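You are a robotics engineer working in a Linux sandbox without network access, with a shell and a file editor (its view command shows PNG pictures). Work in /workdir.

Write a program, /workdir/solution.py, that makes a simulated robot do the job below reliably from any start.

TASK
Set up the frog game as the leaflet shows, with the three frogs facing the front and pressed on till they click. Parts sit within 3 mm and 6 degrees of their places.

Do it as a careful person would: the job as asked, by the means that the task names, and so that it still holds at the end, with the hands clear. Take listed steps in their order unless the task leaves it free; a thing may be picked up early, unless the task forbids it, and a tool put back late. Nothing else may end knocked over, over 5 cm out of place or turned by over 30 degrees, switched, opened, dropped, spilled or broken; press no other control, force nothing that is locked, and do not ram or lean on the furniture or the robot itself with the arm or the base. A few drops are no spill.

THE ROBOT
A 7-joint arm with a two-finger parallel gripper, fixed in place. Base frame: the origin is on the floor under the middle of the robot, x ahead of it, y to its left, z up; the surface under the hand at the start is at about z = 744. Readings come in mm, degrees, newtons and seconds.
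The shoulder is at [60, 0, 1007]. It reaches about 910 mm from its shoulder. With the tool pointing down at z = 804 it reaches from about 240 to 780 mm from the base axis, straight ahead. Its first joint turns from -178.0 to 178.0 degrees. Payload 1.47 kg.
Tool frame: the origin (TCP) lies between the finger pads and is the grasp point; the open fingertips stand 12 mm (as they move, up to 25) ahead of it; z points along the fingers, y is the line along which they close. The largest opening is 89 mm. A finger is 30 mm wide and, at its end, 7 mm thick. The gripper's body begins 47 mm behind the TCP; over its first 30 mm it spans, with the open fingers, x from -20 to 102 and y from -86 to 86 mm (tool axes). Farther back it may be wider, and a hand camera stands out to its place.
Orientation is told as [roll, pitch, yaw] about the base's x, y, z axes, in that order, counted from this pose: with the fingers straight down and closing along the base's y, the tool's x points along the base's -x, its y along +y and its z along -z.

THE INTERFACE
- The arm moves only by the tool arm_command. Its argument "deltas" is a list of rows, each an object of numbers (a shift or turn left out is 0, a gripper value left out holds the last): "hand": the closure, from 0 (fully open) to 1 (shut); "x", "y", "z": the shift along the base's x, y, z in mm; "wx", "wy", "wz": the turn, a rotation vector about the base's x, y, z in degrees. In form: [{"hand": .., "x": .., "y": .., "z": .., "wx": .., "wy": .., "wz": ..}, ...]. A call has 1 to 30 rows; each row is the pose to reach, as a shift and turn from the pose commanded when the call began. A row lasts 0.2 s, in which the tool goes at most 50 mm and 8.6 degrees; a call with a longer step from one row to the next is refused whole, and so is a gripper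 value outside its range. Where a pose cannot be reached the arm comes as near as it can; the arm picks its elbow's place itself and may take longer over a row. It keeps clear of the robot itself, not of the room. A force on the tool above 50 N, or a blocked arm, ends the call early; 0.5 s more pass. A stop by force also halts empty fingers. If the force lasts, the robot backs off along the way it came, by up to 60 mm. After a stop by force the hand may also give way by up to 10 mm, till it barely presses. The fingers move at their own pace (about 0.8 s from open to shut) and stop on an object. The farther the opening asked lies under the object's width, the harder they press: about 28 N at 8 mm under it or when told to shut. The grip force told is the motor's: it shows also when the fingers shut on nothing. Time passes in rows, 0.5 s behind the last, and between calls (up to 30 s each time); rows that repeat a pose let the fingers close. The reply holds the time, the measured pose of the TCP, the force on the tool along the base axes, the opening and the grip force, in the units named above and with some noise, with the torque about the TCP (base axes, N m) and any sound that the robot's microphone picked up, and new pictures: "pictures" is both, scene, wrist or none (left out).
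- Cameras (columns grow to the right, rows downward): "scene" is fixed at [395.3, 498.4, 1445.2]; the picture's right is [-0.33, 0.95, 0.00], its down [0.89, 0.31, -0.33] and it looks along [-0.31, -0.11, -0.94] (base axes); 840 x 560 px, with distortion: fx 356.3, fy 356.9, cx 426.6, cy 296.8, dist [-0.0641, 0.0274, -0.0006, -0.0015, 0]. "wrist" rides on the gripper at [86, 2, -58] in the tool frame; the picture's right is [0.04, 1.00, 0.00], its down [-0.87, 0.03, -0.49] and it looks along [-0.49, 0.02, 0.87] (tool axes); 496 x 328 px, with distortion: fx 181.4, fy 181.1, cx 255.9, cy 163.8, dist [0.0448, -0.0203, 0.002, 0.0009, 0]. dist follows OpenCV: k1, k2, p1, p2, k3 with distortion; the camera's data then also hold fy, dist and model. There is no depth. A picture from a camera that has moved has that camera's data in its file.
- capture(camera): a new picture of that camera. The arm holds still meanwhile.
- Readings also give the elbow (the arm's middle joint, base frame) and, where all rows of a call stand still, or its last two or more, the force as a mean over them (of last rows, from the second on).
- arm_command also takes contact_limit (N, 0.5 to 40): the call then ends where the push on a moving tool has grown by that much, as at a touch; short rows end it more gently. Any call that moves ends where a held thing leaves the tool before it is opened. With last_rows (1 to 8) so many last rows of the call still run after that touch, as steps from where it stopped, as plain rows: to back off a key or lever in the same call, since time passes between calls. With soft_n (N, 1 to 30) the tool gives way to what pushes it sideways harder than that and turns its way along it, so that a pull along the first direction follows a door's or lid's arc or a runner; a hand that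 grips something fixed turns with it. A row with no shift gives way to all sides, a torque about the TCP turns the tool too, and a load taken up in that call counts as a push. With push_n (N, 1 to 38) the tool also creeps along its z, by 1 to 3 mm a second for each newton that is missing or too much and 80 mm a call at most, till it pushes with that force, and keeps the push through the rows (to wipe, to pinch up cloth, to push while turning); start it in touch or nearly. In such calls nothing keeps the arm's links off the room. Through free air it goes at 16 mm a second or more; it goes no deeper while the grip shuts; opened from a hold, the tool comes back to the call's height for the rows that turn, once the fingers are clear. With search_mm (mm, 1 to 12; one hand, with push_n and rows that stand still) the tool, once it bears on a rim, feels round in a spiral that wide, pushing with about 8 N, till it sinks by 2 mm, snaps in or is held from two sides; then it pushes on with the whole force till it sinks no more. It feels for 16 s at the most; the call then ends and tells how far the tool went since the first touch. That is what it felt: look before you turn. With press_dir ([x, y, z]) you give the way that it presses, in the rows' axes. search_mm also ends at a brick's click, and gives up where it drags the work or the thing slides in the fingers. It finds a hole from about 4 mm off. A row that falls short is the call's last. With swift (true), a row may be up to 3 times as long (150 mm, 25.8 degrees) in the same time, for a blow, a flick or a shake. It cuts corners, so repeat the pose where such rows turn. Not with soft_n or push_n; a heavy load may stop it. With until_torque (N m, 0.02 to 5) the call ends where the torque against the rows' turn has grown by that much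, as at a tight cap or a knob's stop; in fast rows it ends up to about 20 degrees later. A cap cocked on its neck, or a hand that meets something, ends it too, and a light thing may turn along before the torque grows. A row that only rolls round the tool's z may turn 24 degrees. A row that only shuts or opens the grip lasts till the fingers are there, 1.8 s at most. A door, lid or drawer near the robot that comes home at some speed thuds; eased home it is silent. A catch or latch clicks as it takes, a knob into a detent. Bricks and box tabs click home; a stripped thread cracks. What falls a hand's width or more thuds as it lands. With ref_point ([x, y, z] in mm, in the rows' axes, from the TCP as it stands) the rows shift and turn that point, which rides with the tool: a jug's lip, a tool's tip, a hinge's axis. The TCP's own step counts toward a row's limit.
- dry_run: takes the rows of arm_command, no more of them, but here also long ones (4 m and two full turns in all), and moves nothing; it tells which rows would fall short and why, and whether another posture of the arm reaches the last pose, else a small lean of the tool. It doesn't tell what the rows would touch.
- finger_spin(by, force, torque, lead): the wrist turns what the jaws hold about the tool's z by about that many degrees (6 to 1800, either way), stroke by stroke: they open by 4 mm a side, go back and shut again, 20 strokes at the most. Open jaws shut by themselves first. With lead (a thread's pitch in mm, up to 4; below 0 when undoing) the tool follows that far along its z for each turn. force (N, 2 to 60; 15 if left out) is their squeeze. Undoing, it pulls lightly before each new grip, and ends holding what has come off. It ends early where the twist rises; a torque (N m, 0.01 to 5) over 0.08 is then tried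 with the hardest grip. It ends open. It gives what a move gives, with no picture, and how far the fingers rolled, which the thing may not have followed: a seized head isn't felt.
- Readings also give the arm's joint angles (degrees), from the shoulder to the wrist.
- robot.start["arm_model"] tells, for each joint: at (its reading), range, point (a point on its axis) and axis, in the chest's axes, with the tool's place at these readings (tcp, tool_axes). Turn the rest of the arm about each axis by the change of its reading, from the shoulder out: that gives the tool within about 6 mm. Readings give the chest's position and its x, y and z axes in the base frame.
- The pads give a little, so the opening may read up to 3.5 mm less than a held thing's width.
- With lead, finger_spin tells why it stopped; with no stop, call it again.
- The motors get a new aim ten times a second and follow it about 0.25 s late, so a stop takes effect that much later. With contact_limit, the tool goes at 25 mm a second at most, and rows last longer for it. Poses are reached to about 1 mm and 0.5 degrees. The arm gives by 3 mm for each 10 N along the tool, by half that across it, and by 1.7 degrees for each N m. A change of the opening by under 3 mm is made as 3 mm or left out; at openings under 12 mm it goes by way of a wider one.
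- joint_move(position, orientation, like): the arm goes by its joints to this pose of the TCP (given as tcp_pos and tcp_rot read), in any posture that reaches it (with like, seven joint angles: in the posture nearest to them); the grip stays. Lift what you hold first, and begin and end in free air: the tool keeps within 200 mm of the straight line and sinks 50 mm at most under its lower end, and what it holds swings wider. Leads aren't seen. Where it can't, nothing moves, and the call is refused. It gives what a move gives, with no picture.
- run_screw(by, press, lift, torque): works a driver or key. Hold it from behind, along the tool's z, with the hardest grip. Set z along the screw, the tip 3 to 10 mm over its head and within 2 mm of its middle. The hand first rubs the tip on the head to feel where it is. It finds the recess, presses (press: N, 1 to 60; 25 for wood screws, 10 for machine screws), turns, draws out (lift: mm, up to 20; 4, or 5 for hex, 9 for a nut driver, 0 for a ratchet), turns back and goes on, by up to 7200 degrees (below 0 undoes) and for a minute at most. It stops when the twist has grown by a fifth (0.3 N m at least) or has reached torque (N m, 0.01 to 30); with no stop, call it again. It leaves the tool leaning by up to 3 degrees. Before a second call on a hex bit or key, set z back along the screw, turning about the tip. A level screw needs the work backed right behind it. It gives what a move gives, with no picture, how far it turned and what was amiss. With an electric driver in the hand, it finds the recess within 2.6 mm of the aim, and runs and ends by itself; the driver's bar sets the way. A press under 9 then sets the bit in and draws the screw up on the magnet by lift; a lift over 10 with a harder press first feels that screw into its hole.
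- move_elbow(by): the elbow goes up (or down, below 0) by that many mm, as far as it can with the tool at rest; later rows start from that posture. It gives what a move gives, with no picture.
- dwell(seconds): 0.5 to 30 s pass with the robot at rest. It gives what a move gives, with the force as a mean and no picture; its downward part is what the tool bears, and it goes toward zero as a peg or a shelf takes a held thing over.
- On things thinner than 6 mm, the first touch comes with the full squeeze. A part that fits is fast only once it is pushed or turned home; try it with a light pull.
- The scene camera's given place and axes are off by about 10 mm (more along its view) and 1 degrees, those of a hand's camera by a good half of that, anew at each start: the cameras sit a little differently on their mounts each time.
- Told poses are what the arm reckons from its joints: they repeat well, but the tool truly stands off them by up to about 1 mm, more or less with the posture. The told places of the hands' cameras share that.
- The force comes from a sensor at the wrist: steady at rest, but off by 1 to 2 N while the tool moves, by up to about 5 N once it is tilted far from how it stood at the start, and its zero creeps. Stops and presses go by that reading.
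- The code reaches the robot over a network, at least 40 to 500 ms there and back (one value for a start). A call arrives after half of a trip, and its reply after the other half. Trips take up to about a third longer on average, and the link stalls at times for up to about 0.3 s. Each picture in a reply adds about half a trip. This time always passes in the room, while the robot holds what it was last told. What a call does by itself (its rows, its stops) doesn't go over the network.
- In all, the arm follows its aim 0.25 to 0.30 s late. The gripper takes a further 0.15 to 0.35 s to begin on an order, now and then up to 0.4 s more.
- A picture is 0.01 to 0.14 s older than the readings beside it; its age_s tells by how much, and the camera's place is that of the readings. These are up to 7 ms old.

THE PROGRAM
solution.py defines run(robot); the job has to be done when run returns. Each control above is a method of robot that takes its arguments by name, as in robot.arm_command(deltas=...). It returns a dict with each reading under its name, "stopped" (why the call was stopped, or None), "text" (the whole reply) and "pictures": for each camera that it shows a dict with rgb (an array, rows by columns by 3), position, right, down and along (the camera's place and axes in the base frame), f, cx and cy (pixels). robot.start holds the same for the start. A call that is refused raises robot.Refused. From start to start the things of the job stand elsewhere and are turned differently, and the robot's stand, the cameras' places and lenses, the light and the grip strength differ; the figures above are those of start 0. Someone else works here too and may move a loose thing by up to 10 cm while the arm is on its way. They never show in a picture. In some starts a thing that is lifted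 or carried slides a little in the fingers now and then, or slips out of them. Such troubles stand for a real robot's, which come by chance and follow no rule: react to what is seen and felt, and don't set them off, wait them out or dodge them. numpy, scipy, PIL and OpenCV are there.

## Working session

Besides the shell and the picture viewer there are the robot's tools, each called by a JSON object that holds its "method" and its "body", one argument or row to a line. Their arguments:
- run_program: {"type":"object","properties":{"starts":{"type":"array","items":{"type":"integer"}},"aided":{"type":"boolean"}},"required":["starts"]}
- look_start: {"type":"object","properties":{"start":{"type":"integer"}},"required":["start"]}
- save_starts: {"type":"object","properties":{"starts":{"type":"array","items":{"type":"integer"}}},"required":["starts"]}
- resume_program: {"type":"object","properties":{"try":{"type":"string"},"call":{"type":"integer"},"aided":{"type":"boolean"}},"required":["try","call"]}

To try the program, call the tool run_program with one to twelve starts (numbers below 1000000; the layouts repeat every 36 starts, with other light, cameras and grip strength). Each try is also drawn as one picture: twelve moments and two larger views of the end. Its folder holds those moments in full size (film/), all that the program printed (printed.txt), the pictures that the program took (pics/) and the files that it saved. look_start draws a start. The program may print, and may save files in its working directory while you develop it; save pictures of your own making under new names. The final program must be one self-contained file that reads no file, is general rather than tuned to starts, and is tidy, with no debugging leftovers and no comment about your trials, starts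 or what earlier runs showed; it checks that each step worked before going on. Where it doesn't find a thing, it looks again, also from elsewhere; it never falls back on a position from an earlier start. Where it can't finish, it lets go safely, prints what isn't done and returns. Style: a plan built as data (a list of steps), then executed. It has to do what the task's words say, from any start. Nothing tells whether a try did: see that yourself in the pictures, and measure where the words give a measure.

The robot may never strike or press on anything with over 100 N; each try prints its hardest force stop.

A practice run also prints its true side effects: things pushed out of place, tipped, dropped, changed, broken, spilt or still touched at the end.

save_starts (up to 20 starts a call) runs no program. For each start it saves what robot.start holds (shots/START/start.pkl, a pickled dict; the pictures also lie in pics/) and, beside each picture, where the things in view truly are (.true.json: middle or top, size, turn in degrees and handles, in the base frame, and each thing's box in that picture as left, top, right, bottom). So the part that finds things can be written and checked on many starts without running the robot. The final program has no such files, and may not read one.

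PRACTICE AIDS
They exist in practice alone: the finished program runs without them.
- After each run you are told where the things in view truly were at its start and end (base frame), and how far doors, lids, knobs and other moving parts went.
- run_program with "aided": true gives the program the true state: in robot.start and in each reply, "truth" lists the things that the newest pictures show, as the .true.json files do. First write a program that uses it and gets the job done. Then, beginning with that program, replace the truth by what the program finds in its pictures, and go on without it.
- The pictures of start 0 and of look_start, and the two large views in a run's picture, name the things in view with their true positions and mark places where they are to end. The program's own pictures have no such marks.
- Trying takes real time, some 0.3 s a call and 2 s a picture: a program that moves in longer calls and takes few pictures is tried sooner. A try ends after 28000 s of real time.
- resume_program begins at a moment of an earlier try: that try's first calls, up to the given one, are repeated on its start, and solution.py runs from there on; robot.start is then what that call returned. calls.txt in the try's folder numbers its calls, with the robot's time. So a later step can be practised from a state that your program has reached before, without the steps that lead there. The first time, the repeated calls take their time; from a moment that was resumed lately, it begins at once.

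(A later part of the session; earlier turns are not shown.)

```bash
cd /workdir && cat src/00_head.py src/10_geometry.py src/20_shapes.py src/30_arm.py
```

```text
"""Sets up the frog game: frogs, paddle wheel, arches, rings, back board and side boards.

The hand camera is calibrated on the holes of the game's base. Every part is located by fitting its outline to
several pictures, regripped on the table where it lies awkwardly, fitted by feel and then checked by eye.
Lengths are in mm, angles in degrees, and poses are 4 x 4 matrices.
"""
import itertools
from collections import Counter
from contextlib import suppress
from dataclasses import dataclass, field, replace

import cv2
import numpy as np
from scipy.spatial.transform import Rotation


class Trouble(Exception):
    """A step did not work out as planned."""


class NoWay(Trouble):
    """The hand can't get to a pose."""


class Dropped(Trouble):
    """The held part has left the fingers."""


# ---------------------------------------------------------------- geometry

X, Y, Z = np.eye(3)


def unit(v):
    return np.asarray(v, float) / np.linalg.norm(v)


def turn(axis, degrees):
    return Rotation.from_rotvec(np.asarray(axis, float) * np.radians(degrees)).as_matrix()


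def rotvec(rot):
    return Rotation.from_matrix(rot).as_rotvec(degrees=True)


def pose(position=(0, 0, 0), rot=np.eye(3)):
    out = np.eye(4)
    out[:3, :3], out[:3, 3] = rot, position
    return out


def twist(v):
    """The pose for a shift and a rotation vector."""
    return pose(v[:3], turn(v[3:6], 1))


def inverse(p):
    return pose(-p[:3, :3].T @ p[:3, 3], p[:3, :3].T)


def apply(p, points):
    return np.asarray(points) @ p[:3, :3].T + p[:3, 3]


def shifted(p, shift):
    return pose(p[:3, 3] + shift, p[:3, :3])


def nudged(p, v):
    """The pose shifted and turned about its own origin, in its parent's axes."""
    return pose(p[:3, 3] + v[:3], turn(v[3:6], 1) @ p[:3, :3])


def apart(a, b):
    """Distance and angle between two poses."""
    return np.linalg.norm(a[:3, 3] - b[:3, 3]), np.linalg.norm(rotvec(a[:3, :3].T @ b[:3, :3]))


def heading(v):
    return np.degrees(np.arctan2(v[1], v[0]))


def wrap(degrees):
    return (degrees + 180) % 360 - 180


def box(low, high):
    return np.array(list(itertools.product(*zip(low, high))), float)


def rect(x, y, width, depth, z=0):
    return np.array([[x + i * width / 2, y + j * depth / 2, z] for i, j in ((-1, -1), (1, -1), (1, 1), (-1, 1))])


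def disc(x, y, radius, z=0, corners=24):
    a = np.linspace(0, 2 * np.pi, corners, endpoint=False)
    return np.c_[x + radius * np.cos(a), y + radius * np.sin(a), np.full(corners, z)]


def ellipsoid(centre, radii, pitch=0, corners=150):
    k = np.arange(corners) + 0.5
    height, a = 1 - 2 * k / corners, np.pi * (1 + 5 ** 0.5) * k
    ball = np.c_[np.sqrt(1 - height ** 2) * np.cos(a), np.sqrt(1 - height ** 2) * np.sin(a), height]
    return (ball * radii) @ turn(X, pitch).T + centre


def least_squares(residuals, count, spread, prior, steps=2):
    """Robust Gauss-Newton from zero. `prior` gives further residuals that are not down-weighted."""
    v = np.zeros(count)
    r0, p0 = residuals(v), prior(v)
    jac = np.array([residuals(e) - r0 for e in np.eye(count) * 1e-3]).T * 1e3
    jac_prior = np.array([prior(e) - p0 for e in np.eye(count) * 1e-3]).T * 1e3
    for _ in range(steps):
        weighted = jac.T / (1 + ((r0 + jac @ v) / spread) ** 2) ** 2
        v = -np.linalg.solve(weighted @ jac + jac_prior.T @ jac_prior, weighted @ r0 + jac_prior.T @ p0)
    return v, r0 + jac @ v


# ---------------------------------------------------------------- shapes, at nominal size; the front is -y

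@dataclass
class Face:
    """Two opposite sides of a part that the fingers can close on."""
    axis: np.ndarray
    width: float
    patches: list  # sets of points, midway between the sides; the pads should cover some of each
    cost: float = 0


@dataclass(eq=False)
class Shape:
    name: str
    colour: str
    centre: np.ndarray                         # of its mass
    pieces: list                               # convex point sets that make up the outline
    blocks: np.ndarray                         # (low, high) corners of the boxes that enclose it
    faces: list = field(default_factory=list)
    rests: tuple = ((0, 0, -1),)               # the directions that can point down when it lies still
    likenesses: tuple = (np.eye(3),)           # turns that leave it the same
    raised: float = 0                          # the height of its origin when it stands upright
    holder: str = ""                           # what it waits in
    berths: tuple = ()                         # the slots of that holder in which it can be set down
    brim: tuple = (0, 0, 0)                    # x, z and slope of its top edge, where it is taken when it lies flat
    slots: tuple = ()                          # where along y it takes other things
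    saddle: float = 0                          # the height at which the fingertips bear when it is pressed on
    spins: bool = False                        # whether it turns freely about x in its place

    def __post_init__(self):
        self.centre, self.blocks = np.array(self.centre, float), np.array(self.blocks, float)
        self.points, self.corners = np.vstack(self.pieces), np.vstack([box(*block) for block in self.blocks])
        self.radius = np.linalg.norm(self.points - self.centre, axis=1).max()

    def scaled(self, k):
        return replace(self, centre=self.centre * k, pieces=[p * k for p in self.pieces], blocks=self.blocks * k,
                       faces=[replace(face, width=face.width * k, patches=[p * k for p in face.patches]) for face in self.faces],
                       raised=self.raised * k, brim=np.multiply(self.brim, (k, k, 1)), slots=np.multiply(self.slots, k), saddle=self.saddle * k)

    def alike(self, where):
        return [where @ pose(rot=rot) for rot in self.likenesses]

    def resting(self):
        """Its poses at rest on the plane z = 0, with the centre over the origin."""
        for down in map(unit, self.rests):
            upright = down[2] < -0.999
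            rot = np.eye(3) if upright else turn(unit(np.cross(Z, down)), np.degrees(np.arccos(-down[2])))
            yield pose(np.r_[-(rot @ self.centre)[:2], self.raised if upright else -(self.points @ rot[2]).min()], rot)


def patch(xs, ys, zs):
    """A grid of points; each argument is one value or a (first, last, count) range."""
    return np.stack(np.meshgrid(*(np.linspace(*a) if np.ndim(a) else float(a) for a in (xs, ys, zs))), -1).reshape(-1, 3)


def plate(outline):
    """A piece of 8 mm board that stands in the x-z plane."""
    return np.array([(x, y, z) for x, z in outline for y in (-4, 4)], float)


def tabs(offset, width):
    return [Face(X, width, [patch(x, (-3.5, 3.5, 8), (-TAB, -2, 7))], 3) for x in (-offset, offset)]


def frog(name, colour, k, width, depth):
    body = [ellipsoid((0, 2.6, 16), (17, 22.4, 14.4), -32.5), ellipsoid((0, -15.4, 23.9), (15.4, 15.4, 5.3), -7),
            ellipsoid((0, -7.8, 37.6), (15.9, 18.2, 5.7), -43.3)]
    for side in (-1, 1):
        body += [ellipsoid((15.9 * side, 10.8, 9.9), (8, 13.8, 8.9)),
                 ellipsoid((14 * side, -13.7, 11.4), (3, 4.6, 12.4), corners=60),
                 ellipsoid((9.9 * side, -4.2, 42), (4.9, 4.9, 4.9), corners=60)]
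    x, y = width / 2, depth / 2
    flanks = Face(X, 48 * k, [patch(0, (-14, 16, 12), (1, 11, 5)), patch(0, (8 * k, 14 * k, 4), (12 + 7 * k, 12 + 13 * k, 4))])
    jut = np.degrees((30.4 * k - y) / (9 + 25 * k))
    lip_and_heel = Face(turn(X, jut) @ Y, depth + 1, [p @ turn(X, -jut) + 7.5 * Z for p in (
        patch((-9, 9, 10), 0, (-3, 4, 5)), patch((-3, 3, 4), 0, (1.5 + 25 * k, 7.5 + 25 * k, 4)))], 3)
    crown_and_sole = Face(Z, 12 + 51 * k, [patch((-5, 5, 5), (-18 * k - 4, -18 * k + 10, 6), 6 + 25.5 * k)], 3)
    return Shape(name, colour, (0, 0, 3 + 18 * k), [box((-x, -y, 0), (x, y, 12))] + [p * k + 12 * Z for p in body],
                 [((-24 * k, -y, 0), (24 * k, y, 12 + 19 * k)), ((-17 * k, -31 * k, 12), (17 * k, 20 * k, 12 + 32 * k)),
                  ((-16 * k, -22 * k, 12), (16 * k, 8 * k, 12 + 51 * k))],
                 [flanks, lip_and_heel, crown_and_sole],
                 ((0, 0, -1), (1, 0, 0.02), (-1, 0, 0.02), (0, 1, 0.16), (0, -1, -0.1), (0, 0.8, 0.61), (0, 0.69, 0.72),
                  (0.97, -0.08, 0.22), (-0.97, -0.08, 0.22)), saddle=12 + 21 * k)


def arch():
    angles = np.radians(np.arange(0, 181, 15))
    bow = [plate([(r * np.cos(a), 14.4 + r * np.sin(a)) for r in (22, 34) for a in pair]) for pair in zip(angles, angles[1:])]
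    legs = [box((x - 6, -4, 0), (x + 6, 4, 14.4)) for x in (-28, 28)]
    return Shape("arch", "pale", (0, 0, 24), legs + bow, [((-34, -4, -TAB), (34, 4, 48.4))],
                 [Face(Y, 8, [patch((-13, 13, 8), 0, (28, 48, 8))]), Face(X, 68, [patch(0, (-3.5, 3.5, 8), (0, 20, 8))], 4)],
                 (*UPRIGHT_OR_FLAT, (0, 0.001, 1)), EITHER_WAY, TAB, "arch holder", (0, 1), (0, 48.4, 0))


def ring(name, colour):
    rims = [disc(0, 0, radius, z, 16) for radius in (7.6, 15.2) for z in (7.5, 9.7)]
    return Shape(name, colour, (0, 0, 5), [np.vstack([rim[[i - 1, i]] for rim in rims]) for i in range(16)],
                 [((-14.5, -14.5, 0), (14.5, 14.5, 10))], [Face(Y, 31, [patch((-5, 5, 5), 0, (1, 10, 10))])],
                 likenesses=tuple(turn(Z, a) for a in range(0, 360, 15)))


def holder(name, x, y, slots):
    corners = (-x, -y, 0), (x, y, HOLDER)
    return Shape(name, "maple", (0, 0, HOLDER / 2), [box(*corners)], [corners], likenesses=EITHER_WAY, slots=slots)


DECK = 70    # height of the base's top, which is its origin
HOLDER = 20  # height of the two holders
TAB = 14     # length of the tabs under the boards and arches
BACK_TOP = [(0, 115), (25, 114.5), (50, 113), (75, 110.3), (100, 106), (125, 99.6), (140, 93), (150, 85)]

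UPRIGHT_OR_FLAT = ((0, 0, -1), (0, 1, 0), (0, -1, 0))
EITHER_WAY = (np.eye(3), turn(Z, 180))

SMALL_FROG = frog("green frog", "green", 0.72, 34, 38.2)
LARGE_FROG = frog("gold frog", "gold", 1, 46.4, 52.4)
WHEEL = Shape("paddle wheel", "red", (0, 0, 0), [box((-19, -18, -1.6), (19, 18, 1.6)) @ turn(X, a) for a in (45, -45)],
              [((-19, -14, -14), (19, 14, 14)), ((-31, -2.5, -2.5), (31, 2.5, 2.5))],
              [Face(Y, 27.7, [patch((-13, 13, 8), 0, (-13.5, 12, 14))]), Face(X, 62, [patch(0, (-6, 6, 4), (-6, 6, 4))], 2.5)],
              likenesses=tuple(rot @ turn(X, a) for a in range(0, 360, 90) for rot in EITHER_WAY), raised=13.9, spins=True)
ARCH = arch()
GOLD_RING = ring("gold ring", "gold")
SILVER_RING = ring("silver ring", "pale")
BACK_BOARD = Shape("back board", "gold", (0, 0, 54), [plate([(-150, 18), (150, 18)] + BACK_TOP + [(-x, z) for x, z in BACK_TOP[1:]])],
                   [((-150, -4, 0), (150, 4, 102)), ((-115, -4, -TAB), (115, 4, 115))],
                   [Face(Y, 8, [patch((-13, 13, 8), 0, (70, 100, 10))])] + tabs(90, 40),
                   UPRIGHT_OR_FLAT, EITHER_WAY, TAB, "board holder", brim=(0, 115, 0))
SIDE_BOARD = Shape("side board", "blue", (12, 0, 29), [plate([(-82, 0), (82, 0), (82, 75), (58, 75), (-82, 29.5)])],
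                   [((-82, -4, 0), (20, 4, 62)), ((20, -4, 0), (82, 4, 75)), ((-65, -4, -TAB), (65, 4, 0))],
                   [Face(Y, 8, [patch((-6, 20, 8), 0, (26, 52, 10)) + (x, 0, x / 3)], abs(x) / 20) for x in (0, -22, -44, 30)] + tabs(50, 30),
                   UPRIGHT_OR_FLAT, raised=TAB, holder="board holder", berths=(1,), brim=(8, 58.7, 18))
ARCH_HOLDER = holder("arch holder", 45, 42, (-24, 24))
BOARD_HOLDER = holder("board holder", 125, 78, (-58, 0, 58))
LEAFLET = Shape("leaflet", "pale", (0, 0, 40), [box((-200, 0, 0), (200, 1, 306))], [((-205, -3, 0), (205, 140, 311))],
                rests=((0, 0.57, -0.82),))

PEGS = [(-82, 52), (0, 48), (82, 52)]
POSTS = [(-112, -94), (112, -94)]
HOLES = ([rect(x, 102, 40.8, 8.8) for x in (-90, 90)] + [rect(x, y, 8.8, 30.8) for x in (-146, 146) for y in (-40, 60)]
         + [disc(x, y, 18.1) for x, y in ((-75, -25), (0, -40), (75, -25))]
         + [rect(x, -25, 8.8, 8.8) for x in (-103, -47, 47, 103)])
LABELS = [rect(x, y, 34.4, 16.4) for x, y in ((-60, -59.2), (0, -84.2), (60, -59.2))]
BASE = Shape("base", "wood", (0, 0, 0), [rect(0, 0, 320, 229.6)] + HOLES + LABELS,
             [((-160, -115, -DECK), (160, 115, 0))] + [((x - 6, y - 6, 0), (x + 6, y + 6, 36)) for x, y in POSTS]
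             + [((x - 3, -49, 0), (x + 3, -31, 36)) for x in (-24, 24)]
             + [((x - 5, y - 5, 0), (x + 5, y + 5, 10)) for x, y in PEGS])
TRIMMINGS = replace(BASE, pieces=LABELS + [box(*block) for block in BASE.blocks[1:]])
BODY = replace(BASE, pieces=[box(*BASE.blocks[0])])

ROUGH_TABLE = 744                            # its height, until it is measured
CAMERA = np.array([88.0, 0, -58])            # about where the hand camera sits on the tool
GAZE = np.array([-0.42, 0, 0.907])           # a line of sight that passes over the fingers
OPEN = 89
HAND = [((-22, -53, -77), (22, 53, -46)), ((-40, -58, -150), (40, 58, -75)), ((-58, -22, -120), (-25, 22, -76)),
        ((-47, -65, -200), (47, 65, -150)), ((-60, -60, -300), (60, 60, -200)),
        ((58, -28, -90), (119, 28, -39)), ((30, -13, -133), (83, 13, -70))]


def fingertip(gap):
    """How far the fingertips stand ahead of the TCP; they swing on 55 mm links."""
    return np.sqrt(55 ** 2 - (gap / 2 - 9) ** 2) - 30


def hand_blocks(gap, shut=None):
    """Boxes round the gripper in the tool frame, covering the fingers' way from `gap` down to `shut`."""
    shut = gap if shut is None else shut
    inner, half, tip, root = shut / 2, gap / 2, fingertip(np.clip(18, shut, gap)), fingertip(gap)
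    side = np.array([((-12.5, inner, root - 4), (12.5, half + 7, tip)), ((-15.5, inner, root - 40), (15.5, half + 7, tip - 3)),
                     ((-12, inner + 3, root - 52), (12, half + 15, tip - 18)),
                     ((-14, inner + 3, root - 68), (14, half + 34, tip - 45)), ((-14, 15, -76), (14, max(half + 42, 62), tip - 58))])
    return np.vstack([side, side * (1, -1, 1), HAND])


def solids(where, blocks):
    """Oriented boxes as (centres, axes, half sizes); `where` may be one pose or a stack of them."""
    rot = where[..., None, :3, :3]
    centres = (rot @ blocks.mean(1)[..., None])[..., 0] + where[..., None, :3, 3]
    halves = np.abs(blocks[:, 1] - blocks[:, 0]) / 2
    return centres, np.broadcast_to(rot, centres.shape + (3,)), np.broadcast_to(halves, centres.shape)


def joined(groups):
    return tuple(np.concatenate(column) for column in zip(*groups))


def clearance(moving, fixed, enough=30.0):
    """For each stack entry of `moving`, a lower bound on its distance from `fixed`, by separating axes."""
    out = np.full(len(moving[0]), enough)
    local = np.einsum("pmfi,fij->pmfj", moving[0][:, :, None] - fixed[0], fixed[1], optimize=True)
    rough = np.linalg.norm(np.maximum(np.abs(local) - fixed[2], 0), axis=-1) - np.linalg.norm(moving[2], axis=-1)[..., None]
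    p, m, f = np.nonzero(rough < enough)
    if len(p):
        a, b = moving[1][p, m].swapaxes(1, 2), fixed[1][f].swapaxes(1, 2)
        axes = np.concatenate([a, b, np.cross(a[:, :, None], b[:, None]).reshape(-1, 9, 3)], 1)
        axes /= np.linalg.norm(axes, axis=-1, keepdims=True) + 1e-9
        gaps = (np.abs(axes @ (moving[0][p, m] - fixed[0][f])[..., None]) - np.abs(axes @ moving[1][p, m]) @ moving[2][p, m, :, None]
                - np.abs(axes @ fixed[1][f]) @ fixed[2][f, :, None])[..., 0]
        np.minimum.at(out, p, np.where(np.linalg.norm(axes, axis=-1) > 0.5, gaps, -np.inf).max(1))
    return out


def hidden(eye, points, fixed):
    """Which points have a box on their line of sight, clearly in front of them."""
    centres, axes, halves = fixed
    lengths = np.linalg.norm(points - eye, axis=1)
    rays = (points - eye) / lengths[:, None]
    r, f = np.nonzero(np.maximum(rays @ (centres - eye).T, 0) ** 2 >= ((centres - eye) ** 2 - halves ** 2).sum(1))
    slope = 1 / (np.einsum("ni,nij->nj", rays[r], axes[f]) + 1e-9)
    middle, extent = np.einsum("fi,fij->fj", centres - eye, axes)[f] * slope, halves[f] * np.abs(slope)
    enter, leave = (middle - extent).max(1), (middle + extent).min(1)
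    return np.bincount(r[(enter < leave) & (enter > 0) & (enter < lengths[r] - 3)], minlength=len(points)) > 0


@dataclass(eq=False)
class Thing:
    shape: Shape
    pose: np.ndarray

    @property
    def centre(self):
        return apply(self.pose, self.shape.centre)

    @property
    def solids(self):
        return solids(self.pose, self.shape.blocks)

    @property
    def slots(self):
        return [self.pose @ pose((0, y, self.shape.blocks[0, 1, 2])) for y in self.shape.slots]

    def is_under(self, points):
        return (np.abs(apply(inverse(self.pose), points)[..., :2]) < self.shape.blocks[0, 1, :2]).all(-1)


# ---------------------------------------------------------------- the arm

DOWN = np.diag([-1.0, 1.0, -1.0])


class Kinematics:
    """The arm's joints, for stacks of poses, with the elbow up and the wrist bent one way."""

    def __init__(self, start):
        model, chest = start["arm_model"], np.array(start["chest position"])
        self.zero = np.array(model["at"])
        self.pivots = np.array(model["point"]) + chest
        self.axes = np.array([unit(a) for a in model["axis"]])
        self.tool = pose(model["tcp"] + chest, Rotation.from_matrix(np.transpose(model["tool_axes"])).as_matrix())
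        self.low, self.high = (np.array(model["range"]) + (14, -14)).T
        self.low[3], self.high[3], self.low[5], self.low[6], self.high[6] = 28, 178, 14, -180, 180
        self.shoulder = self.pivots[1]

    def forward(self, joints):
        """Tool poses, and the pivots and axes of the joints."""
        angles = np.radians(joints - self.zero)[..., None, None]
        cross = np.cross(np.eye(3), self.axes[:, None])
        turns = np.eye(3) + np.sin(angles) * cross + (1 - np.cos(angles)) * (cross @ cross)
        chain, pivots, axes = np.tile(np.eye(4), (len(joints), 1, 1)), [], []
        for i, (pivot, axis) in enumerate(zip(self.pivots, self.axes)):
            pivots.append(chain[:, :3, :3] @ pivot + chain[:, :3, 3])
            axes.append(chain[:, :3, :3] @ axis)
            chain[:, :3, :3] = chain[:, :3, :3] @ turns[:, i]
            chain[:, :3, 3] = pivots[-1] - chain[:, :3, :3] @ pivot
        return chain @ self.tool, np.stack(pivots, 1), np.stack(axes, 1)

    def solve(self, targets):
        """Joint angles for the poses, and which of the poses are in easy reach."""
        targets = np.asarray(targets)
        wrist = targets[:, :3, 3] - 247 * targets[:, :3, 2]
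        joints = np.tile([0.0, 30, 0, 90, 0, 60, 0], (len(targets), 1))
        joints[:, 0] = heading((wrist - self.shoulder).T)
        used = [0, 1, 3, 4, 5]
        for _ in range(22):
            tools, pivots, axes = self.forward(joints)
            along = tools[:, :3, 2]
            here = tools[:, :3, 3] - 247 * along
            error = np.hstack([(wrist - here) / 200, targets[:, :3, 2] - along])
            jac = np.concatenate([np.cross(axes, here[:, None] - pivots) / 200, np.cross(axes, along[:, None])], 2)[:, used]
            step = np.degrees(np.linalg.solve(jac @ jac.swapaxes(1, 2) + 1e-3 * np.eye(5), jac @ error[..., None])[..., 0])
            joints[:, used] += step / np.maximum(1, np.abs(step).max(1, keepdims=True) / 25)
            joints[:, 3], joints[:, 5] = np.maximum(joints[:, 3], 2), np.maximum(joints[:, 5], 5)
        roll = self.forward(joints)[0][:, :3, :3].swapaxes(1, 2) @ targets[:, :3, :3]
        joints[:, 6] = heading(roll[:, :, 0].T)
        clear_of_mast = (np.abs(joints[:, 0]) < 100) | (joints[:, 1] < 15)
        return joints, (np.linalg.norm(error, axis=1) < 2e-3) & ((joints > self.low) & (joints < self.high)).all(1) & clear_of_mast


def between(a, b, length, angle):
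    """Poses on the straight way from a to b, in steps no longer than given; b is the last."""
    way = np.r_[b[:3, 3] - a[:3, 3], rotvec(b[:3, :3] @ a[:3, :3].T)]
    count = int(max(np.linalg.norm(way[:3]) / length, np.linalg.norm(way[3:]) / angle)) + 1
    return [nudged(a, way * (i + 1) / count) for i in range(count)]


class Arm:
    """Moves to absolute poses and keeps the newest readings."""

    def __init__(self, robot):
        self.robot = robot
        self.clicks = []  # where the tool was at each click
        self.read(robot.start)
        self.aim = self.pose

    def read(self, reply):
        self.pose = pose(reply["tcp_pos"], Rotation.from_euler("xyz", reply["tcp_rot"], degrees=True).as_matrix() @ DOWN)
        self.joints = np.array(reply["joint angles"])
        self.gap = reply["finger_gap"]
        self.force = np.array(reply["force"])
        if any(sound in str(reply.get("heard")) for sound in ("snap", "click")):
            self.clicks.append(self.pose[:3, 3])

    def follow(self, waypoints, gap=None, pace=45, rest=1, **options):
        """Goes through the poses. Returns why it stopped short, or None."""
        poses = []
        for point in waypoints:
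            poses += between(poses[-1] if poses else self.aim, point, pace, 8.3)
        poses += poses[-1:] * rest
        for first in range(0, len(poses), 30):
            chunk = poses[first:first + 30]
            ways = [np.r_[p[:3, 3] - self.aim[:3, 3], rotvec(p[:3, :3] @ self.aim[:3, :3].T)].round(4) for p in chunk]
            grip = {} if gap is None else {"hand": float(np.clip(1 - gap / OPEN, 0, 1))}
            rows = [dict(zip(("x", "y", "z", "wx", "wy", "wz"), way.tolist()), **grip) for way in ways]
            try:
                reply = self.robot.arm_command(deltas=rows, **options)
            except self.robot.Refused as refusal:
                raise Trouble(f"the move was refused ({refusal})") from None
            self.read(reply)
            stop = reply["stopped"] or ("out of reach" if "out of reach" in reply["text"] else None)
            self.aim = self.pose if stop or "push_n" in options else chunk[-1]
            if stop and "left the tool" in stop:
                raise Dropped("it slipped out of the fingers")
            if stop:
                return stop.split(";")[0]
        return None

    def move(self, waypoints, within=(1.8, 1.0), **options):
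        """Goes through free air, and corrects what error is left."""
        for _ in range(4):
            stop = self.follow(waypoints, **options)
            if stop or np.linalg.norm(self.force) > 11:
                kind = NoWay if stop and ("reach" in stop or "body" in stop) else Trouble
                raise kind(f"the hand was held up ({stop or 'by a force'})")
            if np.all(np.less(apart(self.pose, self.aim), within)):
                return
            self.aim, waypoints = self.pose, waypoints[-1:]

    def take_posture(self, joints):
        """Comes back to the same pose with the joints near the given angles."""
        orientation = Rotation.from_matrix(self.aim[:3, :3] @ DOWN).as_euler("xyz", degrees=True)
        with suppress(self.robot.Refused):
            self.read(self.robot.joint_move(position=self.aim[:3, 3].tolist(), orientation=orientation.tolist(), like=joints.tolist()))
            self.aim = self.pose

    def set_gap(self, gap):
        self.follow([self.aim], gap=gap, rest=0)

    def clicked_at(self, point):
        return any(np.linalg.norm((place - point)[:2]) < 35 for place in self.clicks)
```

```bash
cd /workdir && cat src/40_vision.py
```

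```text
# ---------------------------------------------------------------- pictures

CELL = 4  # the step of maps of the ground


def sample(image, pixels):
    pixels = np.float32(pixels)
    return cv2.remap(image, pixels[..., 0], pixels[..., 1], cv2.INTER_LINEAR, borderMode=cv2.BORDER_REPLICATE)


def grown(mask, by):
    return cv2.dilate(np.uint8(mask), np.ones((2 * by + 1,) * 2))


class Palette:
    """Tells colours apart by their hue: red and blue against green, as logarithms, which is the same in light and shade."""

    def __init__(self, white, table, wood):
        self.white = white
        table, wood = (np.median(self.hue(pixels), axis=0) for pixels in (table, wood))
        ranges = {"table": (0.85 * table, 1.5 * table), "wood": (0.85 * wood, 1.3 * wood), "pale": ((-0.07, 0.15), (0.1, -0.18)),
                  "gold": ((0.03, -0.4), (0, -2.5), (0.6, -2.5)), "red": ((0.65, -0.05), (2.5, 1), (2.5, -2.5), (0.7, -0.35)),
                  "green": (table - (0.17, 0.3), (-2.5, -1.1), (-2, -2.5)), "blue": ((-0.15, 0.4), (-2.5, 2.5), (-0.5, 2.5)),
                  "maple": ((0.07, -0.1), (0.03, -0.2), (0.05, -0.33), (0.3, -0.3), (0.3, -0.12))}
        charts = {colour: cv2.fillPoly(np.ones((500, 500), np.uint8), [np.int32(self.place(np.array(hues)))], 0) for colour, hues in ranges.items()}
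        self.distances = {colour: cv2.distanceTransform(chart, cv2.DIST_L2, 5) for colour, chart in charts.items()}

    def hue(self, rgb):
        logs = np.log((rgb + 8) / (self.white + 8))
        return logs[..., ::2] - logs[..., 1:2]

    @staticmethod
    def place(hues):
        return 250 + 100 * hues

    def rate(self, rgb, colour, rivals):
        """How much more like the colour than like its rivals each pixel is, from -1 to 1; dark ones tell nothing."""
        smooth = cv2.GaussianBlur(rgb, (0, 0), 0.6)
        lead = np.min([self.distances[rival] for rival in rivals if rival != colour], axis=0) - self.distances[colour]
        rating = sample(np.clip(lead / 8, -1, 1), self.place(self.hue(smooth)))
        if colour == "pale":
            rating = np.minimum(rating, np.maximum(smooth[..., 1] / 30 - 2.5, 0))
        return rating * np.clip(smooth.max(-1) / 20 - 1, 0, 1)


class View:
    """A picture of the hand camera, and where it was taken from."""

    def __init__(self, picture, tool, gap, mount=np.eye(4)):
        self.picture, self.tool = picture, tool
        self.rgb = np.float32(picture["rgb"])
        axes = np.transpose([picture["right"], picture["down"], picture["along"]])
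        self.told = pose(picture["position"], Rotation.from_matrix(axes).as_matrix())
        self.camera = self.told @ mount
        self.hand = solids(tool, hand_blocks(gap)[:11])
        self.evidence = {}

    @property
    def eye(self):
        return self.camera[:3, 3]

    def project(self, points, camera=None):
        local = apply(inverse(self.camera if camera is None else camera), points)
        x, y = (local[..., i] / np.maximum(local[..., 2], 0.01) for i in (0, 1))
        lens, (k1, k2, p1, p2, _) = self.picture, self.picture["dist"]
        square = x * x + y * y
        near, square = square < 5, np.minimum(square, 3)
        gain = 1 + k1 * square + k2 * square ** 2 + 2 * (p1 * y + p2 * x) * near
        return np.stack([lens["f"] * (x * gain + p2 * square) + lens["cx"], lens["fy"] * (y * gain + p1 * square) + lens["cy"]], -1)

    def rays(self):
        """The directions in which every other pixel of every other row looks."""
        lens = self.picture
        pixels = np.stack(np.meshgrid(*(np.arange(0.5, size, 2) for size in self.rgb.shape[1::-1])), -1)
        matrix = np.array([[lens["f"], 0, lens["cx"]], [0, lens["fy"], lens["cy"]], [0, 0, 1]])
        flat = cv2.undistortPoints(pixels.reshape(-1, 1, 2), matrix, np.array(lens["dist"], float)).reshape(pixels.shape)
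        rays = flat @ self.camera[:3, :2].T + self.camera[:3, 2]
        return rays / np.linalg.norm(rays, axis=-1, keepdims=True)

    def enlarged(self, mask):
        return cv2.resize(np.uint8(mask), self.rgb.shape[1::-1], interpolation=cv2.INTER_NEAREST)

    def shows(self, points, obstacles=None):
        """Which of the points are in the picture and not behind the hand or an obstacle."""
        pixels = self.project(points)
        seen = ((pixels > 3) & (pixels < np.array(self.rgb.shape[1::-1]) - 4)).all(-1)
        seen[seen] = ~hidden(self.eye, points[seen], self.hand if obstacles is None else joined([self.hand, obstacles]))
        return seen


def outline(view, thing, obstacles=None, step=2.0):
    """Visible points on a thing's outline, in its own frame, with their outward normals in the picture."""
    shape, corners = thing.shape, view.project(apply(thing.pose, thing.shape.points)).clip(-3000, 3000)
    firsts = np.cumsum([0] + [len(piece) for piece in shape.pieces])
    hulls = [a + cv2.convexHull(np.float32(corners[a:b]), returnPoints=False)[:, 0] for a, b in zip(firsts, firsts[1:])]
    tails, heads = np.concatenate(hulls), np.concatenate([np.roll(hull, -1) for hull in hulls])
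    owner = np.repeat(range(len(hulls)), [len(hull) for hull in hulls])
    sides = shape.points[heads] - shape.points[tails]
    spacing = step * np.linalg.norm(thing.centre - view.eye) / view.picture["f"]
    run = np.r_[0, np.cumsum(np.linalg.norm(sides, axis=1))]
    side, share = np.divmod(np.interp(np.arange(0, run[-1], spacing), run, range(len(run))), 1)
    side = side.astype(int)
    points = shape.points[tails[side]] + sides[side] * share[:, None]
    pixels = view.project(apply(thing.pose, points))
    normals = (view.project(apply(thing.pose, points + 1e-3 * sides[side])) - pixels)[:, ::-1] * (1, -1)
    normals /= np.linalg.norm(normals, axis=1, keepdims=True) + 1e-12
    keep = view.shows(apply(thing.pose, points), obstacles)
    if shape.name != "base":
        out = (corners[heads] - corners[tails])[:, ::-1] * (1, -1)
        out /= np.linalg.norm(out, axis=1, keepdims=True) + 1e-12
        for offset, margin in ((0, -0.1), (1.5, 0.3)):
            beyond = (pixels + offset * normals) @ out.T - (corners[tails] * out).sum(1)
            beyond[owner[side][:, None] == owner] = 1
            keep &= np.maximum.reduceat(beyond, np.searchsorted(owner, range(len(hulls))), axis=1).min(1) > margin
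    return points[keep], normals[keep]


def profiles(image, pixels, normals, along):
    lines = pixels[:, None] + normals[:, None] * along[:, None]
    return sum(sample(image, lines + normals[:, None, ::-1] * (k, -k)) for k in (-1, 0, 1)) / 3


def edges(rgb, pixels, normals, reach):
    """How far out along each normal the sharpest change of colour lies, and whether there is one."""
    along = np.arange(-reach - 1.5, reach + 1.51, 0.5)
    line = profiles(rgb, pixels, normals, along)
    change = np.linalg.norm(line[:, :-4] + line[:, 1:-3] - line[:, 3:-1] - line[:, 4:], axis=2) / 2
    a, b, c, along = change[:, :-2], change[:, 1:-1], change[:, 2:], along[3:-3]
    best = (np.where((b >= a) & (b > c), b, 0) * np.exp(-0.5 * (along / reach) ** 2)).argmax(1)
    a, b, c = (column[np.arange(len(best)), best] for column in (a, b, c))
    return along[best] + 0.25 * np.clip((a - c) / np.minimum(a - 2 * b + c, -1e-9), -1, 1), (b >= a) & (b > c) & (b > 12)


def borders(evidence, pixels, normals, reach):
    """How far out along each normal a colour ends, and whether anything is known there."""
    along = np.arange(-reach, reach + 0.1, 0.5)
    line = profiles(evidence, pixels, normals, along)
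    return along[(np.cumsum(line, axis=1) - 0.2 * np.abs(along)).argmax(1)] + 0.25, np.abs(line).mean(1) > 0.4


@dataclass
class Match:
    """Points of an outline, and the edges in a picture that they belong on."""
    view: View
    points: np.ndarray
    pixels: np.ndarray
    normals: np.ndarray
    tried: int

    def misses(self, where, camera=None):
        return ((self.view.project(apply(where, self.points), camera) - self.pixels) * self.normals).sum(1)


def match(view, thing, reach, obstacles=None, evidence=None):
    points, normals = outline(view, thing, obstacles, max(1.5, reach / 3))
    pixels = view.project(apply(thing.pose, points))
    if not len(points):
        return Match(view, points, pixels, normals, 0)
    offsets, found = edges(view.rgb, pixels, normals, reach) if evidence is None else borders(evidence, pixels, normals, reach)
    return Match(view, points[found], (pixels + normals * offsets[:, None])[found], normals[found], len(points))


def silhouette(view, thing):
    mask = np.zeros(view.rgb.shape[:2], np.uint8)
    corners = np.int32(16 * view.project(apply(thing.pose, thing.shape.points)).clip(-1500, 1500))
    for piece in np.split(corners, np.cumsum([len(p) for p in thing.shape.pieces])[:-1]):
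        cv2.fillConvexPoly(mask, cv2.convexHull(piece), 1, shift=4)
    return mask


def unexplained(view, colour, things):
    """The evidence for a colour, leaving out the known things that have it."""
    masks = [silhouette(view, thing) for thing in things if thing.shape.colour == colour]
    return view.evidence[colour] * (1 - grown(np.any(masks, axis=0), 2)) if masks else view.evidence[colour]


# How firmly a fit holds on to a guess: along x, y and z, and about them.
FREE = np.diag([0.05] * 6)
RESTING = np.diag([0.1, 0.1, 4, 3, 3, 0.1])
UPRIGHT = np.diag([0.05, 0.05, 30, 50, 50, 0.05])
KNOWN = np.diag([2, 2, 10, 10, 10, 3])
SPINNING = np.diag([2, 2, 10, 0.1, 10, 3])
GRIPPED = np.diag([2, 6, 2, 20, 2, 20])


def in_axes_of(frame, stiffness):
    return stiffness @ np.kron(np.eye(2), frame[:3, :3].T)


class Sighting:
    """What the best few pictures show of one thing near a place, less what other things hide or account for."""

    def __init__(self, shape, place, views, others, most=4):
        self.obstacles = joined([other.solids for other in others])
        ball = ellipsoid(place, np.array([0.7, 0.7, 0.15]) * shape.radius, corners=30)
        worth = np.array([view.shows(ball, self.obstacles).mean() ** 2 / np.linalg.norm(view.eye - place) for view in views])
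        bearings = np.array([unit(view.eye - place) for view in views])
        self.evidence = {}
        while len(self.evidence) < most and worth.max() > 0:
            view = views[worth.argmax()]
            worth *= np.linalg.norm(bearings - bearings[worth.argmax()], axis=1).clip(0, 0.6)
            rays, distance = view.rays(), np.linalg.norm(place - view.eye)
            points = view.eye + rays * np.minimum(distance, (place - view.eye)[2] / np.minimum(rays[..., 2:], -1e-6))
            covered = np.linalg.norm(view.eye + rays * distance - place, axis=-1) < 2 * shape.radius
            covered[covered] = hidden(view.eye, points[covered], joined([view.hand, self.obstacles]))
            self.evidence[view] = unexplained(view, shape.colour, others) * (1 - grown(view.enlarged(covered), 1))

    def support(self, thing):
        """How much of its colour the thing's silhouettes hold, and how well they set it off from the surroundings."""
        sums = np.array([0, 1e-6, 0, 1e-6, 0])
        for view, evidence in self.evidence.items():
            mask, pixel = silhouette(view, thing), np.linalg.norm(view.eye - thing.centre) / view.picture["f"]
            inside, around = evidence[mask > 0], evidence[grown(mask, 4) > grown(mask, 1)]
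            sums += np.array([inside.sum(), np.abs(inside).sum(), around.clip(0).sum(), np.abs(around).sum(), inside.size]) * pixel ** 2
        return sums[0], sums[0] / max(sums[1], 0.4 * sums[4]) - sums[2] / sums[3]

    def fit(self, thing, rough=True, stiffness=RESTING, leeway=3):
        """Moves the thing onto its outlines. Also returns the share of them that lies on edges."""
        if not self.evidence:
            return thing, 0
        size = max(thing.shape.radius * view.picture["f"] / np.linalg.norm(view.eye - thing.centre) for view in self.evidence)
        passes = [(round(np.clip(share * size, 3, 40)), True) for share in (0.35, 0.25, 0.15, 0.08)] * rough
        middle, state = pose(thing.centre, thing.pose[:3, :3]), np.zeros(6)

        def moved(v):
            return nudged(middle, state + v) @ pose(-thing.shape.centre)

        for reach, by_colour in passes + [(reach, False) for reach in (*range(leeway, 1, -1), 2)]:
            matches = [match(view, Thing(thing.shape, moved(0)), reach, self.obstacles, evidence if by_colour else None)
                       for view, evidence in self.evidence.items()]
            step, left = least_squares(lambda v: np.concatenate([m.misses(moved(v)) for m in matches]), 6, reach / 1.3,
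                                       lambda v: np.r_[stiffness @ (state + v) * (reach if by_colour else 1), v / 3], 4)
            state = state + step
        return Thing(thing.shape, moved(0)), (np.abs(left) < 0.8 + size / 150).sum() / max(20, sum(m.tried for m in matches))

    def identify(self, guesses, benefit=0, **options):
        """Fits the most promising guesses. Returns the best one with its rating, for which colour counts at least as `benefit`."""
        guesses = sorted(guesses, key=lambda guess: -self.support(guess)[0])
        fits = []
        while guesses and len(fits) < 8:
            fits.append(self.fit(guesses[0], **options))
            guesses = [guess for guess in guesses if apart(guess.pose, guesses[0].pose)[1] > 20]
        areas, fills = np.array([self.support(thing) for thing, _ in fits]).clip(0).T
        agreements = np.array([agreement for _, agreement in fits])
        best = (areas * agreements).argmax()
        return fits[best][0], max(fills[best], benefit) * agreements[best]


def ground_grid(middle, reach):
    cells = np.arange(-reach, reach, CELL)
    return middle + np.stack(np.meshgrid(cells, cells, [0]), -1)[:, :, 0]


def best_placement(grid, maps, patterns, yaws):
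    """Where on a ground grid some patterns of polygons stand out best, each in its own map: the likeness and the pose."""
    half = int(np.linalg.norm(np.vstack(patterns[0]), axis=1).max() / CELL) + 8
    maps = np.pad(np.float32(np.dstack(maps)), ((half, half), (half, half), (0, 0)))
    placements = []
    for yaw in yaws:
        layers = np.zeros((len(patterns), 2 * half + 1, 2 * half + 1), np.float32)
        for layer, polygons in zip(layers, patterns):
            cv2.fillPoly(layer, [np.int32(16 * (half + p @ turn(Z, -yaw)[:, :2] / CELL)) for p in polygons], 1, shift=4)
        template = np.dstack([cv2.GaussianBlur(layer, (0, 0), 1) - cv2.GaussianBlur(layer, (0, 0), 5) for layer in layers])
        _, likeness, _, at = cv2.minMaxLoc(cv2.matchTemplate(maps, template, cv2.TM_CCORR) / (template ** 2).sum())
        placements.append((likeness, pose(grid[at[1], at[0]], turn(Z, yaw))))
    return max(placements, key=lambda pair: pair[0])


def find_base(view, height):
    """The pose in which the base's warm top and dark holes match a picture best."""
    grid = ground_grid(view.eye + view.camera[:3, 2] * (height - view.eye[2]) / view.camera[2, 2], 420)
    logs, seen = np.log(sample(cv2.GaussianBlur(view.rgb, (0, 0), 0.7), view.project(grid)) + 10), view.shows(grid)
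    warm = np.clip((logs[..., 0] - logs[..., 1]) * 4, -1, 1)
    dark = np.minimum(cv2.morphologyEx(logs[..., 0], cv2.MORPH_BLACKHAT, np.ones((11, 11))), 1) * (cv2.blur(warm, (11, 11)) > 0)
    return best_placement(grid, [warm * seen, 15 * dark * seen], [[0.95 * BASE.pieces[0]], [0.95 * hole for hole in HOLES]], range(0, 360, 5))[1]


def calibrate(views, base, scale, mount):
    """Fits the base's pose and scale and the camera's mount to the pictures; also tells how well they agree."""
    state = np.r_[base[:3, 3], heading(base[:3, 0]), 100 * scale, mount[:3, 3], rotvec(mount[:3, :3])]

    def misses(v):
        where = pose(state[:3] + v[:3], turn(Z, state[3] + v[3]) * (1 + v[4] / state[4]))
        return np.concatenate([m.misses(where, m.view.told @ twist(state[5:] + v[5:])) for m in matches])

    for reach in (14, 12, 9, 7, 5, 3, 2, 2):
        thing = Thing(BASE.scaled(state[4] / 100), pose(state[:3], turn(Z, state[3])))
        for view in views:
            view.camera = view.told @ twist(state[5:])
        matches = [match(view, thing, reach) for view in views]
        step, left = least_squares(misses, 11, reach / 1.5, lambda v: np.r_[
            v / 10, (state[4] + v[4] - 96) / 2, (state[5:] + v[5:]) * (0.3, 0.3, 0.3, 2, 2, 2)], 5)
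        state = state + step
    agreement = (np.abs(left) < 0.7).sum() / max(1, sum(m.tried for m in matches))
    return pose(state[:3], turn(Z, state[3])), state[4] / 100, twist(state[5:]), agreement
```

```bash
cd /workdir && cat src/50_scene.py
```

```text
# ---------------------------------------------------------------- what is on the table

SLACK = 5  # pegs, posts and slots set a part's place; one that is farther than this from its seat has not gone in


class Scene:
    """The table, the base and the things found so far."""

    def __init__(self, base, scale, views):
        self.scale = scale
        self.base = Thing(BASE.scaled(scale), base)
        self.things = [self.base]
        self.placed = {}   # the things that are in their places, by step
        self.vacated = []  # poses that parts are known to have left
        self.shapes = {step.shape: step.shape.scaled(scale) for step in PLAN}
        self.table = base[2, 3] - DECK * scale
        self.grid = ground_grid(np.r_[base[:2, 3], self.table], 760)

        def pixels_at(points):
            points = apply(base, points * scale)
            return np.vstack([sample(view.rgb, view.project(points)[None])[0, view.shows(points, self.base.solids)] for view in views])

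        pixels = np.vstack([view.rgb[::3, ::3].reshape(-1, 3) for view in views])
        pixels = pixels[pixels.max(1) < 250]
        white = np.median(pixels[pixels.min(1) >= np.percentile(pixels.min(1), 97)], axis=0)
        self.palette = Palette(white, pixels_at(patch((-210, 210, 40), (-140, 180, 30), -DECK)), pixels_at(patch((-130, 130, 20), (0, 90, 8), 0)))
        bare = cv2.morphologyEx(np.uint8(self.footprints(views) < 0), cv2.MORPH_OPEN, np.ones((7, 7)))
        self.top = cv2.fillConvexPoly(np.zeros_like(bare), cv2.convexHull(cv2.findNonZero(bare)), 1)
        self.inset = cv2.distanceTransform(self.top, cv2.DIST_L2, 5) * CELL
        for view in views:
            self.study(view)

    def footprints(self, views):
        """A map of the table's plane: -1 where some picture shows it bare, 1 where none does, 0 where none shows it."""
        seen = np.array([view.shows(self.grid, self.obstacles()) for view in views])
        bare = np.array([sample(self.palette.rate(view.rgb, "table", self.palette.distances), view.project(self.grid)) > 0.9 for view in views])
        return seen.any(0) - 2.0 * (seen & bare).any(0)

    def on_map(self, chart, points):
        return sample(chart, (points[..., :2] - self.grid[0, 0, :2]) / CELL)

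    def study(self, view):
        """Rates a picture's pixels for the things' colours against what lies behind them; pale ones only count over the table."""
        rays = view.rays()
        wood, trimmings = (silhouette(view, Thing(shape.scaled(self.scale), self.base.pose)) for shape in (BODY, TRIMMINGS))
        grounds = {"maple": sum((silhouette(view, thing) for thing in self.holders), 0 * wood), "wood": wood}
        rivals = set(self.palette.distances) - set(grounds)
        for colour in set(self.palette.distances) - {"table"}:
            view.evidence[colour] = self.palette.rate(view.rgb, colour, rivals)
            for ground, mask in grounds.items():
                np.copyto(view.evidence[colour], self.palette.rate(view.rgb, colour, rivals | {ground}), where=grown(mask, 2) > 0)
        for colour in ("gold", "pale"):
            view.evidence[colour] *= 1 - grown(trimmings, 1)
        view.evidence["pale"] *= view.enlarged(self.on_map(self.top, view.eye + rays * (self.table - view.eye[2]) / np.minimum(rays[..., 2:], -0.01)))

    def forget(self, thing):
        self.things.remove(thing)
        self.vacated.append(thing.pose)

    def others(self, *things):
        return [thing for thing in self.things if thing not in things]

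    def obstacles(self, *apart_from):
        return joined([thing.solids for thing in self.others(*apart_from)])

    @property
    def holders(self):
        return [thing for thing in self.things if thing.slots]

    @property
    def platforms(self):
        return [self.base] + self.holders

    def ground(self, points):
        """The height of the table, the base or the holder under each point."""
        return self.table + sum(np.ptp(thing.shape.blocks[0, :, 2]) * thing.is_under(points) for thing in self.platforms)

    def find_leaflet(self, views):
        """The leaflet stands behind the base and faces the robot."""
        footprints = self.footprints(views)
        pale = np.max([sample(view.evidence["pale"], view.project(self.grid)) * view.shows(self.grid) for view in views], axis=0)
        paper = np.where(footprints > 0, cv2.blur(pale * (footprints > 0), (21, 21)), footprints)
        _, foot = best_placement(self.grid, [paper], [[rect(0, 0, 420, 46)]], heading(self.base.centre) + np.arange(-150, -30, 3))
        shapes = [LEAFLET.scaled(k) for k in np.arange(0.95, 1.16, 0.02)]
        sighting = Sighting(LEAFLET, foot[:3, 3] + 30 * Z, views, self.things, 6)
        fits = [sighting.fit(Thing(shape, foot @ next(shape.resting())), stiffness=UPRIGHT) for shape in shapes]
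        return max(fits, key=lambda fit: sighting.support(fit[0])[1] + fit[1])[0]

    def find_holder(self, shape, contents, views):
        """Finds a holder by its footprint; what stands in its slots tells which way it is turned."""
        _, foot = best_placement(self.grid, [self.footprints(views) * self.top], [[rect(0, 0, *2 * shape.blocks[0, 1, :2])]], range(0, 180, 3))
        sighting = Sighting(shape, apply(foot, shape.centre), views, self.things, 6)
        fits = [max((sighting.fit(Thing(shape, foot @ pose(shift, turn(Z, yaw))), False, UPRIGHT, 6) for shift in patch((-8, 8, 3), (-8, 8, 3), 0)),
                    key=lambda fit: fit[1]) for yaw in (0, 90)]
        return max(fits, key=lambda fit: 2 * fit[1] + max(sighting.fit(Thing(contents, slot), False, KNOWN)[1] for slot in fit[0].slots))

    def spots(self, shape, views, heights):
        """Places on a map of heights where the pictures agree on the shape's colour, each with its area."""
        points = np.dstack([self.grid[..., :2], heights])
        evidence = [sample(unexplained(view, shape.colour, self.things), view.project(points)) for view in views]
        likely = (np.max(evidence, axis=0) > 0.5) & (self.inset > 8)
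        evidence = np.array([e[likely] * view.shows(points[likely], self.obstacles()) for e, view in zip(evidence, views)])
        likely[likely] = evidence.sum(0) > 0.3 + 0.35 * np.abs(evidence).sum(0)
        count, labels, stats, _ = cv2.connectedComponentsWithStats(cv2.morphologyEx(np.uint8(likely), cv2.MORPH_CLOSE, np.ones((3, 3))))
        areas = stats[:, cv2.CC_STAT_AREA] * CELL ** 2
        spots = []
        for label in sorted(range(1, count), key=lambda i: abs(np.log(areas[i] / shape.radius ** 2 / 1.8))):
            if areas[label] > 6 * shape.radius:
                blurred = cv2.GaussianBlur(np.float32(labels == label), (0, 0), 0.7 * shape.radius / CELL)
                spots.append((points[blurred > 0.95 * blurred.max()].mean(0), areas[label]))
        return spots[:6]

    def slots_for(self, shape):
        return [slot for thing in self.things if thing.shape.name == shape.holder for slot in thing.slots]

    def vacant(self, slot):
        return all(apart(slot, thing.pose)[0] > 12 for thing in self.things)

    def plausible(self, thing):
        """Whether a part in this pose would lie on something and not inside anything."""
        points, (centres, axes, halves) = apply(thing.pose, thing.shape.points), self.obstacles(thing)
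        depths = (halves - np.abs(np.einsum("pfi,fij->pfj", np.vstack([points, thing.centre])[:, None] - centres, axes))).min(-1)
        height = apply(thing.pose, thing.shape.corners)[:, 2].min() - self.table
        room = clearance(solids(thing.pose[None], thing.shape.blocks), (centres, axes, halves))[0]
        return depths.max() < 15 and points[:, 2].min() > self.table - 5 and min(height, room) < 6

    def hunt(self, shape, views, convincing, slot_credit=0):
        """Finds things of a shape that aren't known yet, with their ratings, the most convincing first."""
        places = [(slot, slot_credit * all(apart(slot, left)[0] > 12 for left in self.vacated)) for slot in self.slots_for(shape)]
        places += [(self.goal(step), -0.1) for step in PLAN if shape.holder and self.shapes[step.shape] is shape]
        found = []
        for place, credit in places:
            if self.vacant(place):
                guesses = [Thing(shape, place @ pose(rot=rot)) for rot in EITHER_WAY]
                thing, rating = Sighting(shape, guesses[0].centre, views, self.things).identify(guesses, 0.5, rough=False, stiffness=KNOWN, leeway=4)
                found.append((thing, rating + credit))
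        for guesswork, stiffness, doubt in ((self.at_rest, RESTING, 0), (self.askew, FREE, 0.12)):
            for spot, guesses in guesswork(shape, views):
                thing, rating = Sighting(shape, spot, views, self.things).identify(guesses, stiffness=stiffness)
                thing.pose = max(shape.alike(thing.pose), key=lambda where: where[2, 2] - abs(where[2, 1]))
                found.append((thing, rating * self.plausible(thing) - doubt))
            if any(rating > convincing for _, rating in found):
                break
        return sorted(found, key=lambda pair: -pair[1])

    def at_rest(self, shape, views):
        """Spots where a part may be, each with the ways it can lie on level ground."""
        rests, yaws = list(shape.resting()), range(0, 360 // sum(rot[2, 2] > 0.9 for rot in shape.likenesses), 15)
        for spot, _ in self.spots(shape, views, self.ground(self.grid) + min(apply(rest, shape.centre)[2] for rest in rests) + 3):
            yield spot, [Thing(shape, pose(np.r_[spot[:2], self.ground(spot)], turn(Z, yaw)) @ rest) for rest in rests for yaw in yaws]

    def askew(self, shape, views):
        """Spots at any height where a part may be, each with all the ways it can lie on or against other things."""
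        ground, turns = self.ground(self.grid), list(Rotation.random(600, 0).as_matrix())
        turns += [turn(Z, yaw) @ rest[:3, :3] for rest in shape.resting() for yaw in range(0, 360, 15)]
        spots = [spot for height in range(8, 150, 14) for spot in self.spots(shape, views, np.maximum(self.table + height, ground + 4))]
        for _ in range(3):
            if spots:
                spot, _ = max(spots, key=lambda pair: pair[1])
                spots = [pair for pair in spots if np.linalg.norm((pair[0] - spot)[:2]) > shape.radius]
                yield spot, [Thing(shape, pose(spot, rot) @ pose(-shape.centre)) for rot in turns]

    def loose(self, *shapes):
        return [thing for thing in self.others(*self.placed.values()) if thing.shape in shapes]

    def missing(self):
        """The shapes of the parts whose whereabouts are unknown, the largest first."""
        shapes = Counter(self.shapes[step.shape] for step in PLAN) - Counter(thing.shape for thing in self.things)
        return sorted(shapes.elements(), key=lambda shape: -shape.radius)

    def refit(self, thing, views):
        """The thing as the pictures show it close to its known pose, with a rating."""
        guesses, stiffness = [thing], KNOWN
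        if thing.shape.spins and thing.centre[2] > self.base.centre[2] + 1.5 * thing.shape.raised:
            guesses = [Thing(thing.shape, thing.pose @ pose(rot=turn(X, spin))) for spin in (-22.5, 0, 22.5, 45)]
            stiffness = in_axes_of(thing.pose, SPINNING)
        return Sighting(thing.shape, thing.centre, views, self.others(thing)).identify(guesses, 0.6, rough=False, stiffness=stiffness, leeway=4)

    def follow_up(self, thing, views, credit):
        """Brings a loose part's pose up to date, or forgets the part if the pictures don't show it."""
        seen, rating = self.refit(thing, views)
        found = [(seen, rating + credit)]
        self.forget(thing)
        convincing = 0.65 if len(thing.shape.rests) > 4 or thing.pose[2, 2] < 0.9 else 0.45
        if rating + credit < convincing:
            found += self.hunt(thing.shape, views, convincing)
        seen, rating = max(found, key=lambda pair: (pair[1] > 0.25, pair[1] - apart(pair[0].pose, thing.pose)[0] / 400))
        if rating <= 0.25:
            raise Trouble(f"the {thing.shape.name} is not where it was")
        thing.pose = seen.pose
        self.things.append(thing)

    def take_stock(self, views):
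        """Forgets the things that are no longer where they were, and looks for all that are missing."""
        for thing in self.others(self.base, *self.placed.values()):
            if self.refit(thing, views)[1] < 0.3:
                self.things.remove(thing)
        known = [thing.shape.name for thing in self.things]
        if LEAFLET.name not in known:
            self.things.append(self.find_leaflet(views))
        for shape, contents in ((BOARD_HOLDER, SIDE_BOARD), (ARCH_HOLDER, ARCH)):
            if shape.name not in known:
                self.things.append(self.find_holder(shape.scaled(self.scale), self.shapes[contents], views)[0])
        for view in views:
            self.study(view)
        for shape in self.missing():
            self.things += [thing for thing, rating in self.hunt(shape, views, 0.4, 0.2)[:1] if rating >= 0.2]

    def goal(self, step):
        return self.base.pose @ pose(step.place[:3, 3] * self.scale, step.place[:3, :3])

    def claim(self, step):
        """Tells whether a part is in the step's place, and counts it as placed from then on."""
        goal, limits = self.goal(step), (SLACK, 60 if step.shape.spins else 10)
        for thing, rot in itertools.product(self.loose(self.shapes[step.shape]), step.shape.likenesses):
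            if step not in self.placed and np.all(np.less(apart(thing.pose @ pose(rot=rot), goal), limits)):
                thing.pose, self.placed[step] = goal, thing
        return step in self.placed

    def track_base(self, views, *in_the_way):
        """Refits the base. If it has moved, the parts on it go along. Returns that move."""
        sighting = Sighting(self.base.shape, self.base.centre + 5 * Z, views, self.others(self.base) + list(in_the_way))
        seen, agreement = sighting.fit(self.base, False, UPRIGHT, 5)
        if agreement < 0.5:
            seen, agreement = sighting.fit(Thing(self.base.shape, find_base(views[-1], self.base.centre[2])), False, UPRIGHT, 14)
        if agreement < 0.5 or np.all(np.less(apart(seen.pose, self.base.pose), (1.5, 0.5))):
            return np.eye(4)
        change = pose(np.r_[seen.centre[:2], self.base.centre[2]], turn(Z, heading(seen.pose[:, 0]))) @ inverse(self.base.pose)
        for thing in [thing for thing in self.things if self.base.is_under(thing.centre)]:
            thing.pose = change @ thing.pose
        return change
```

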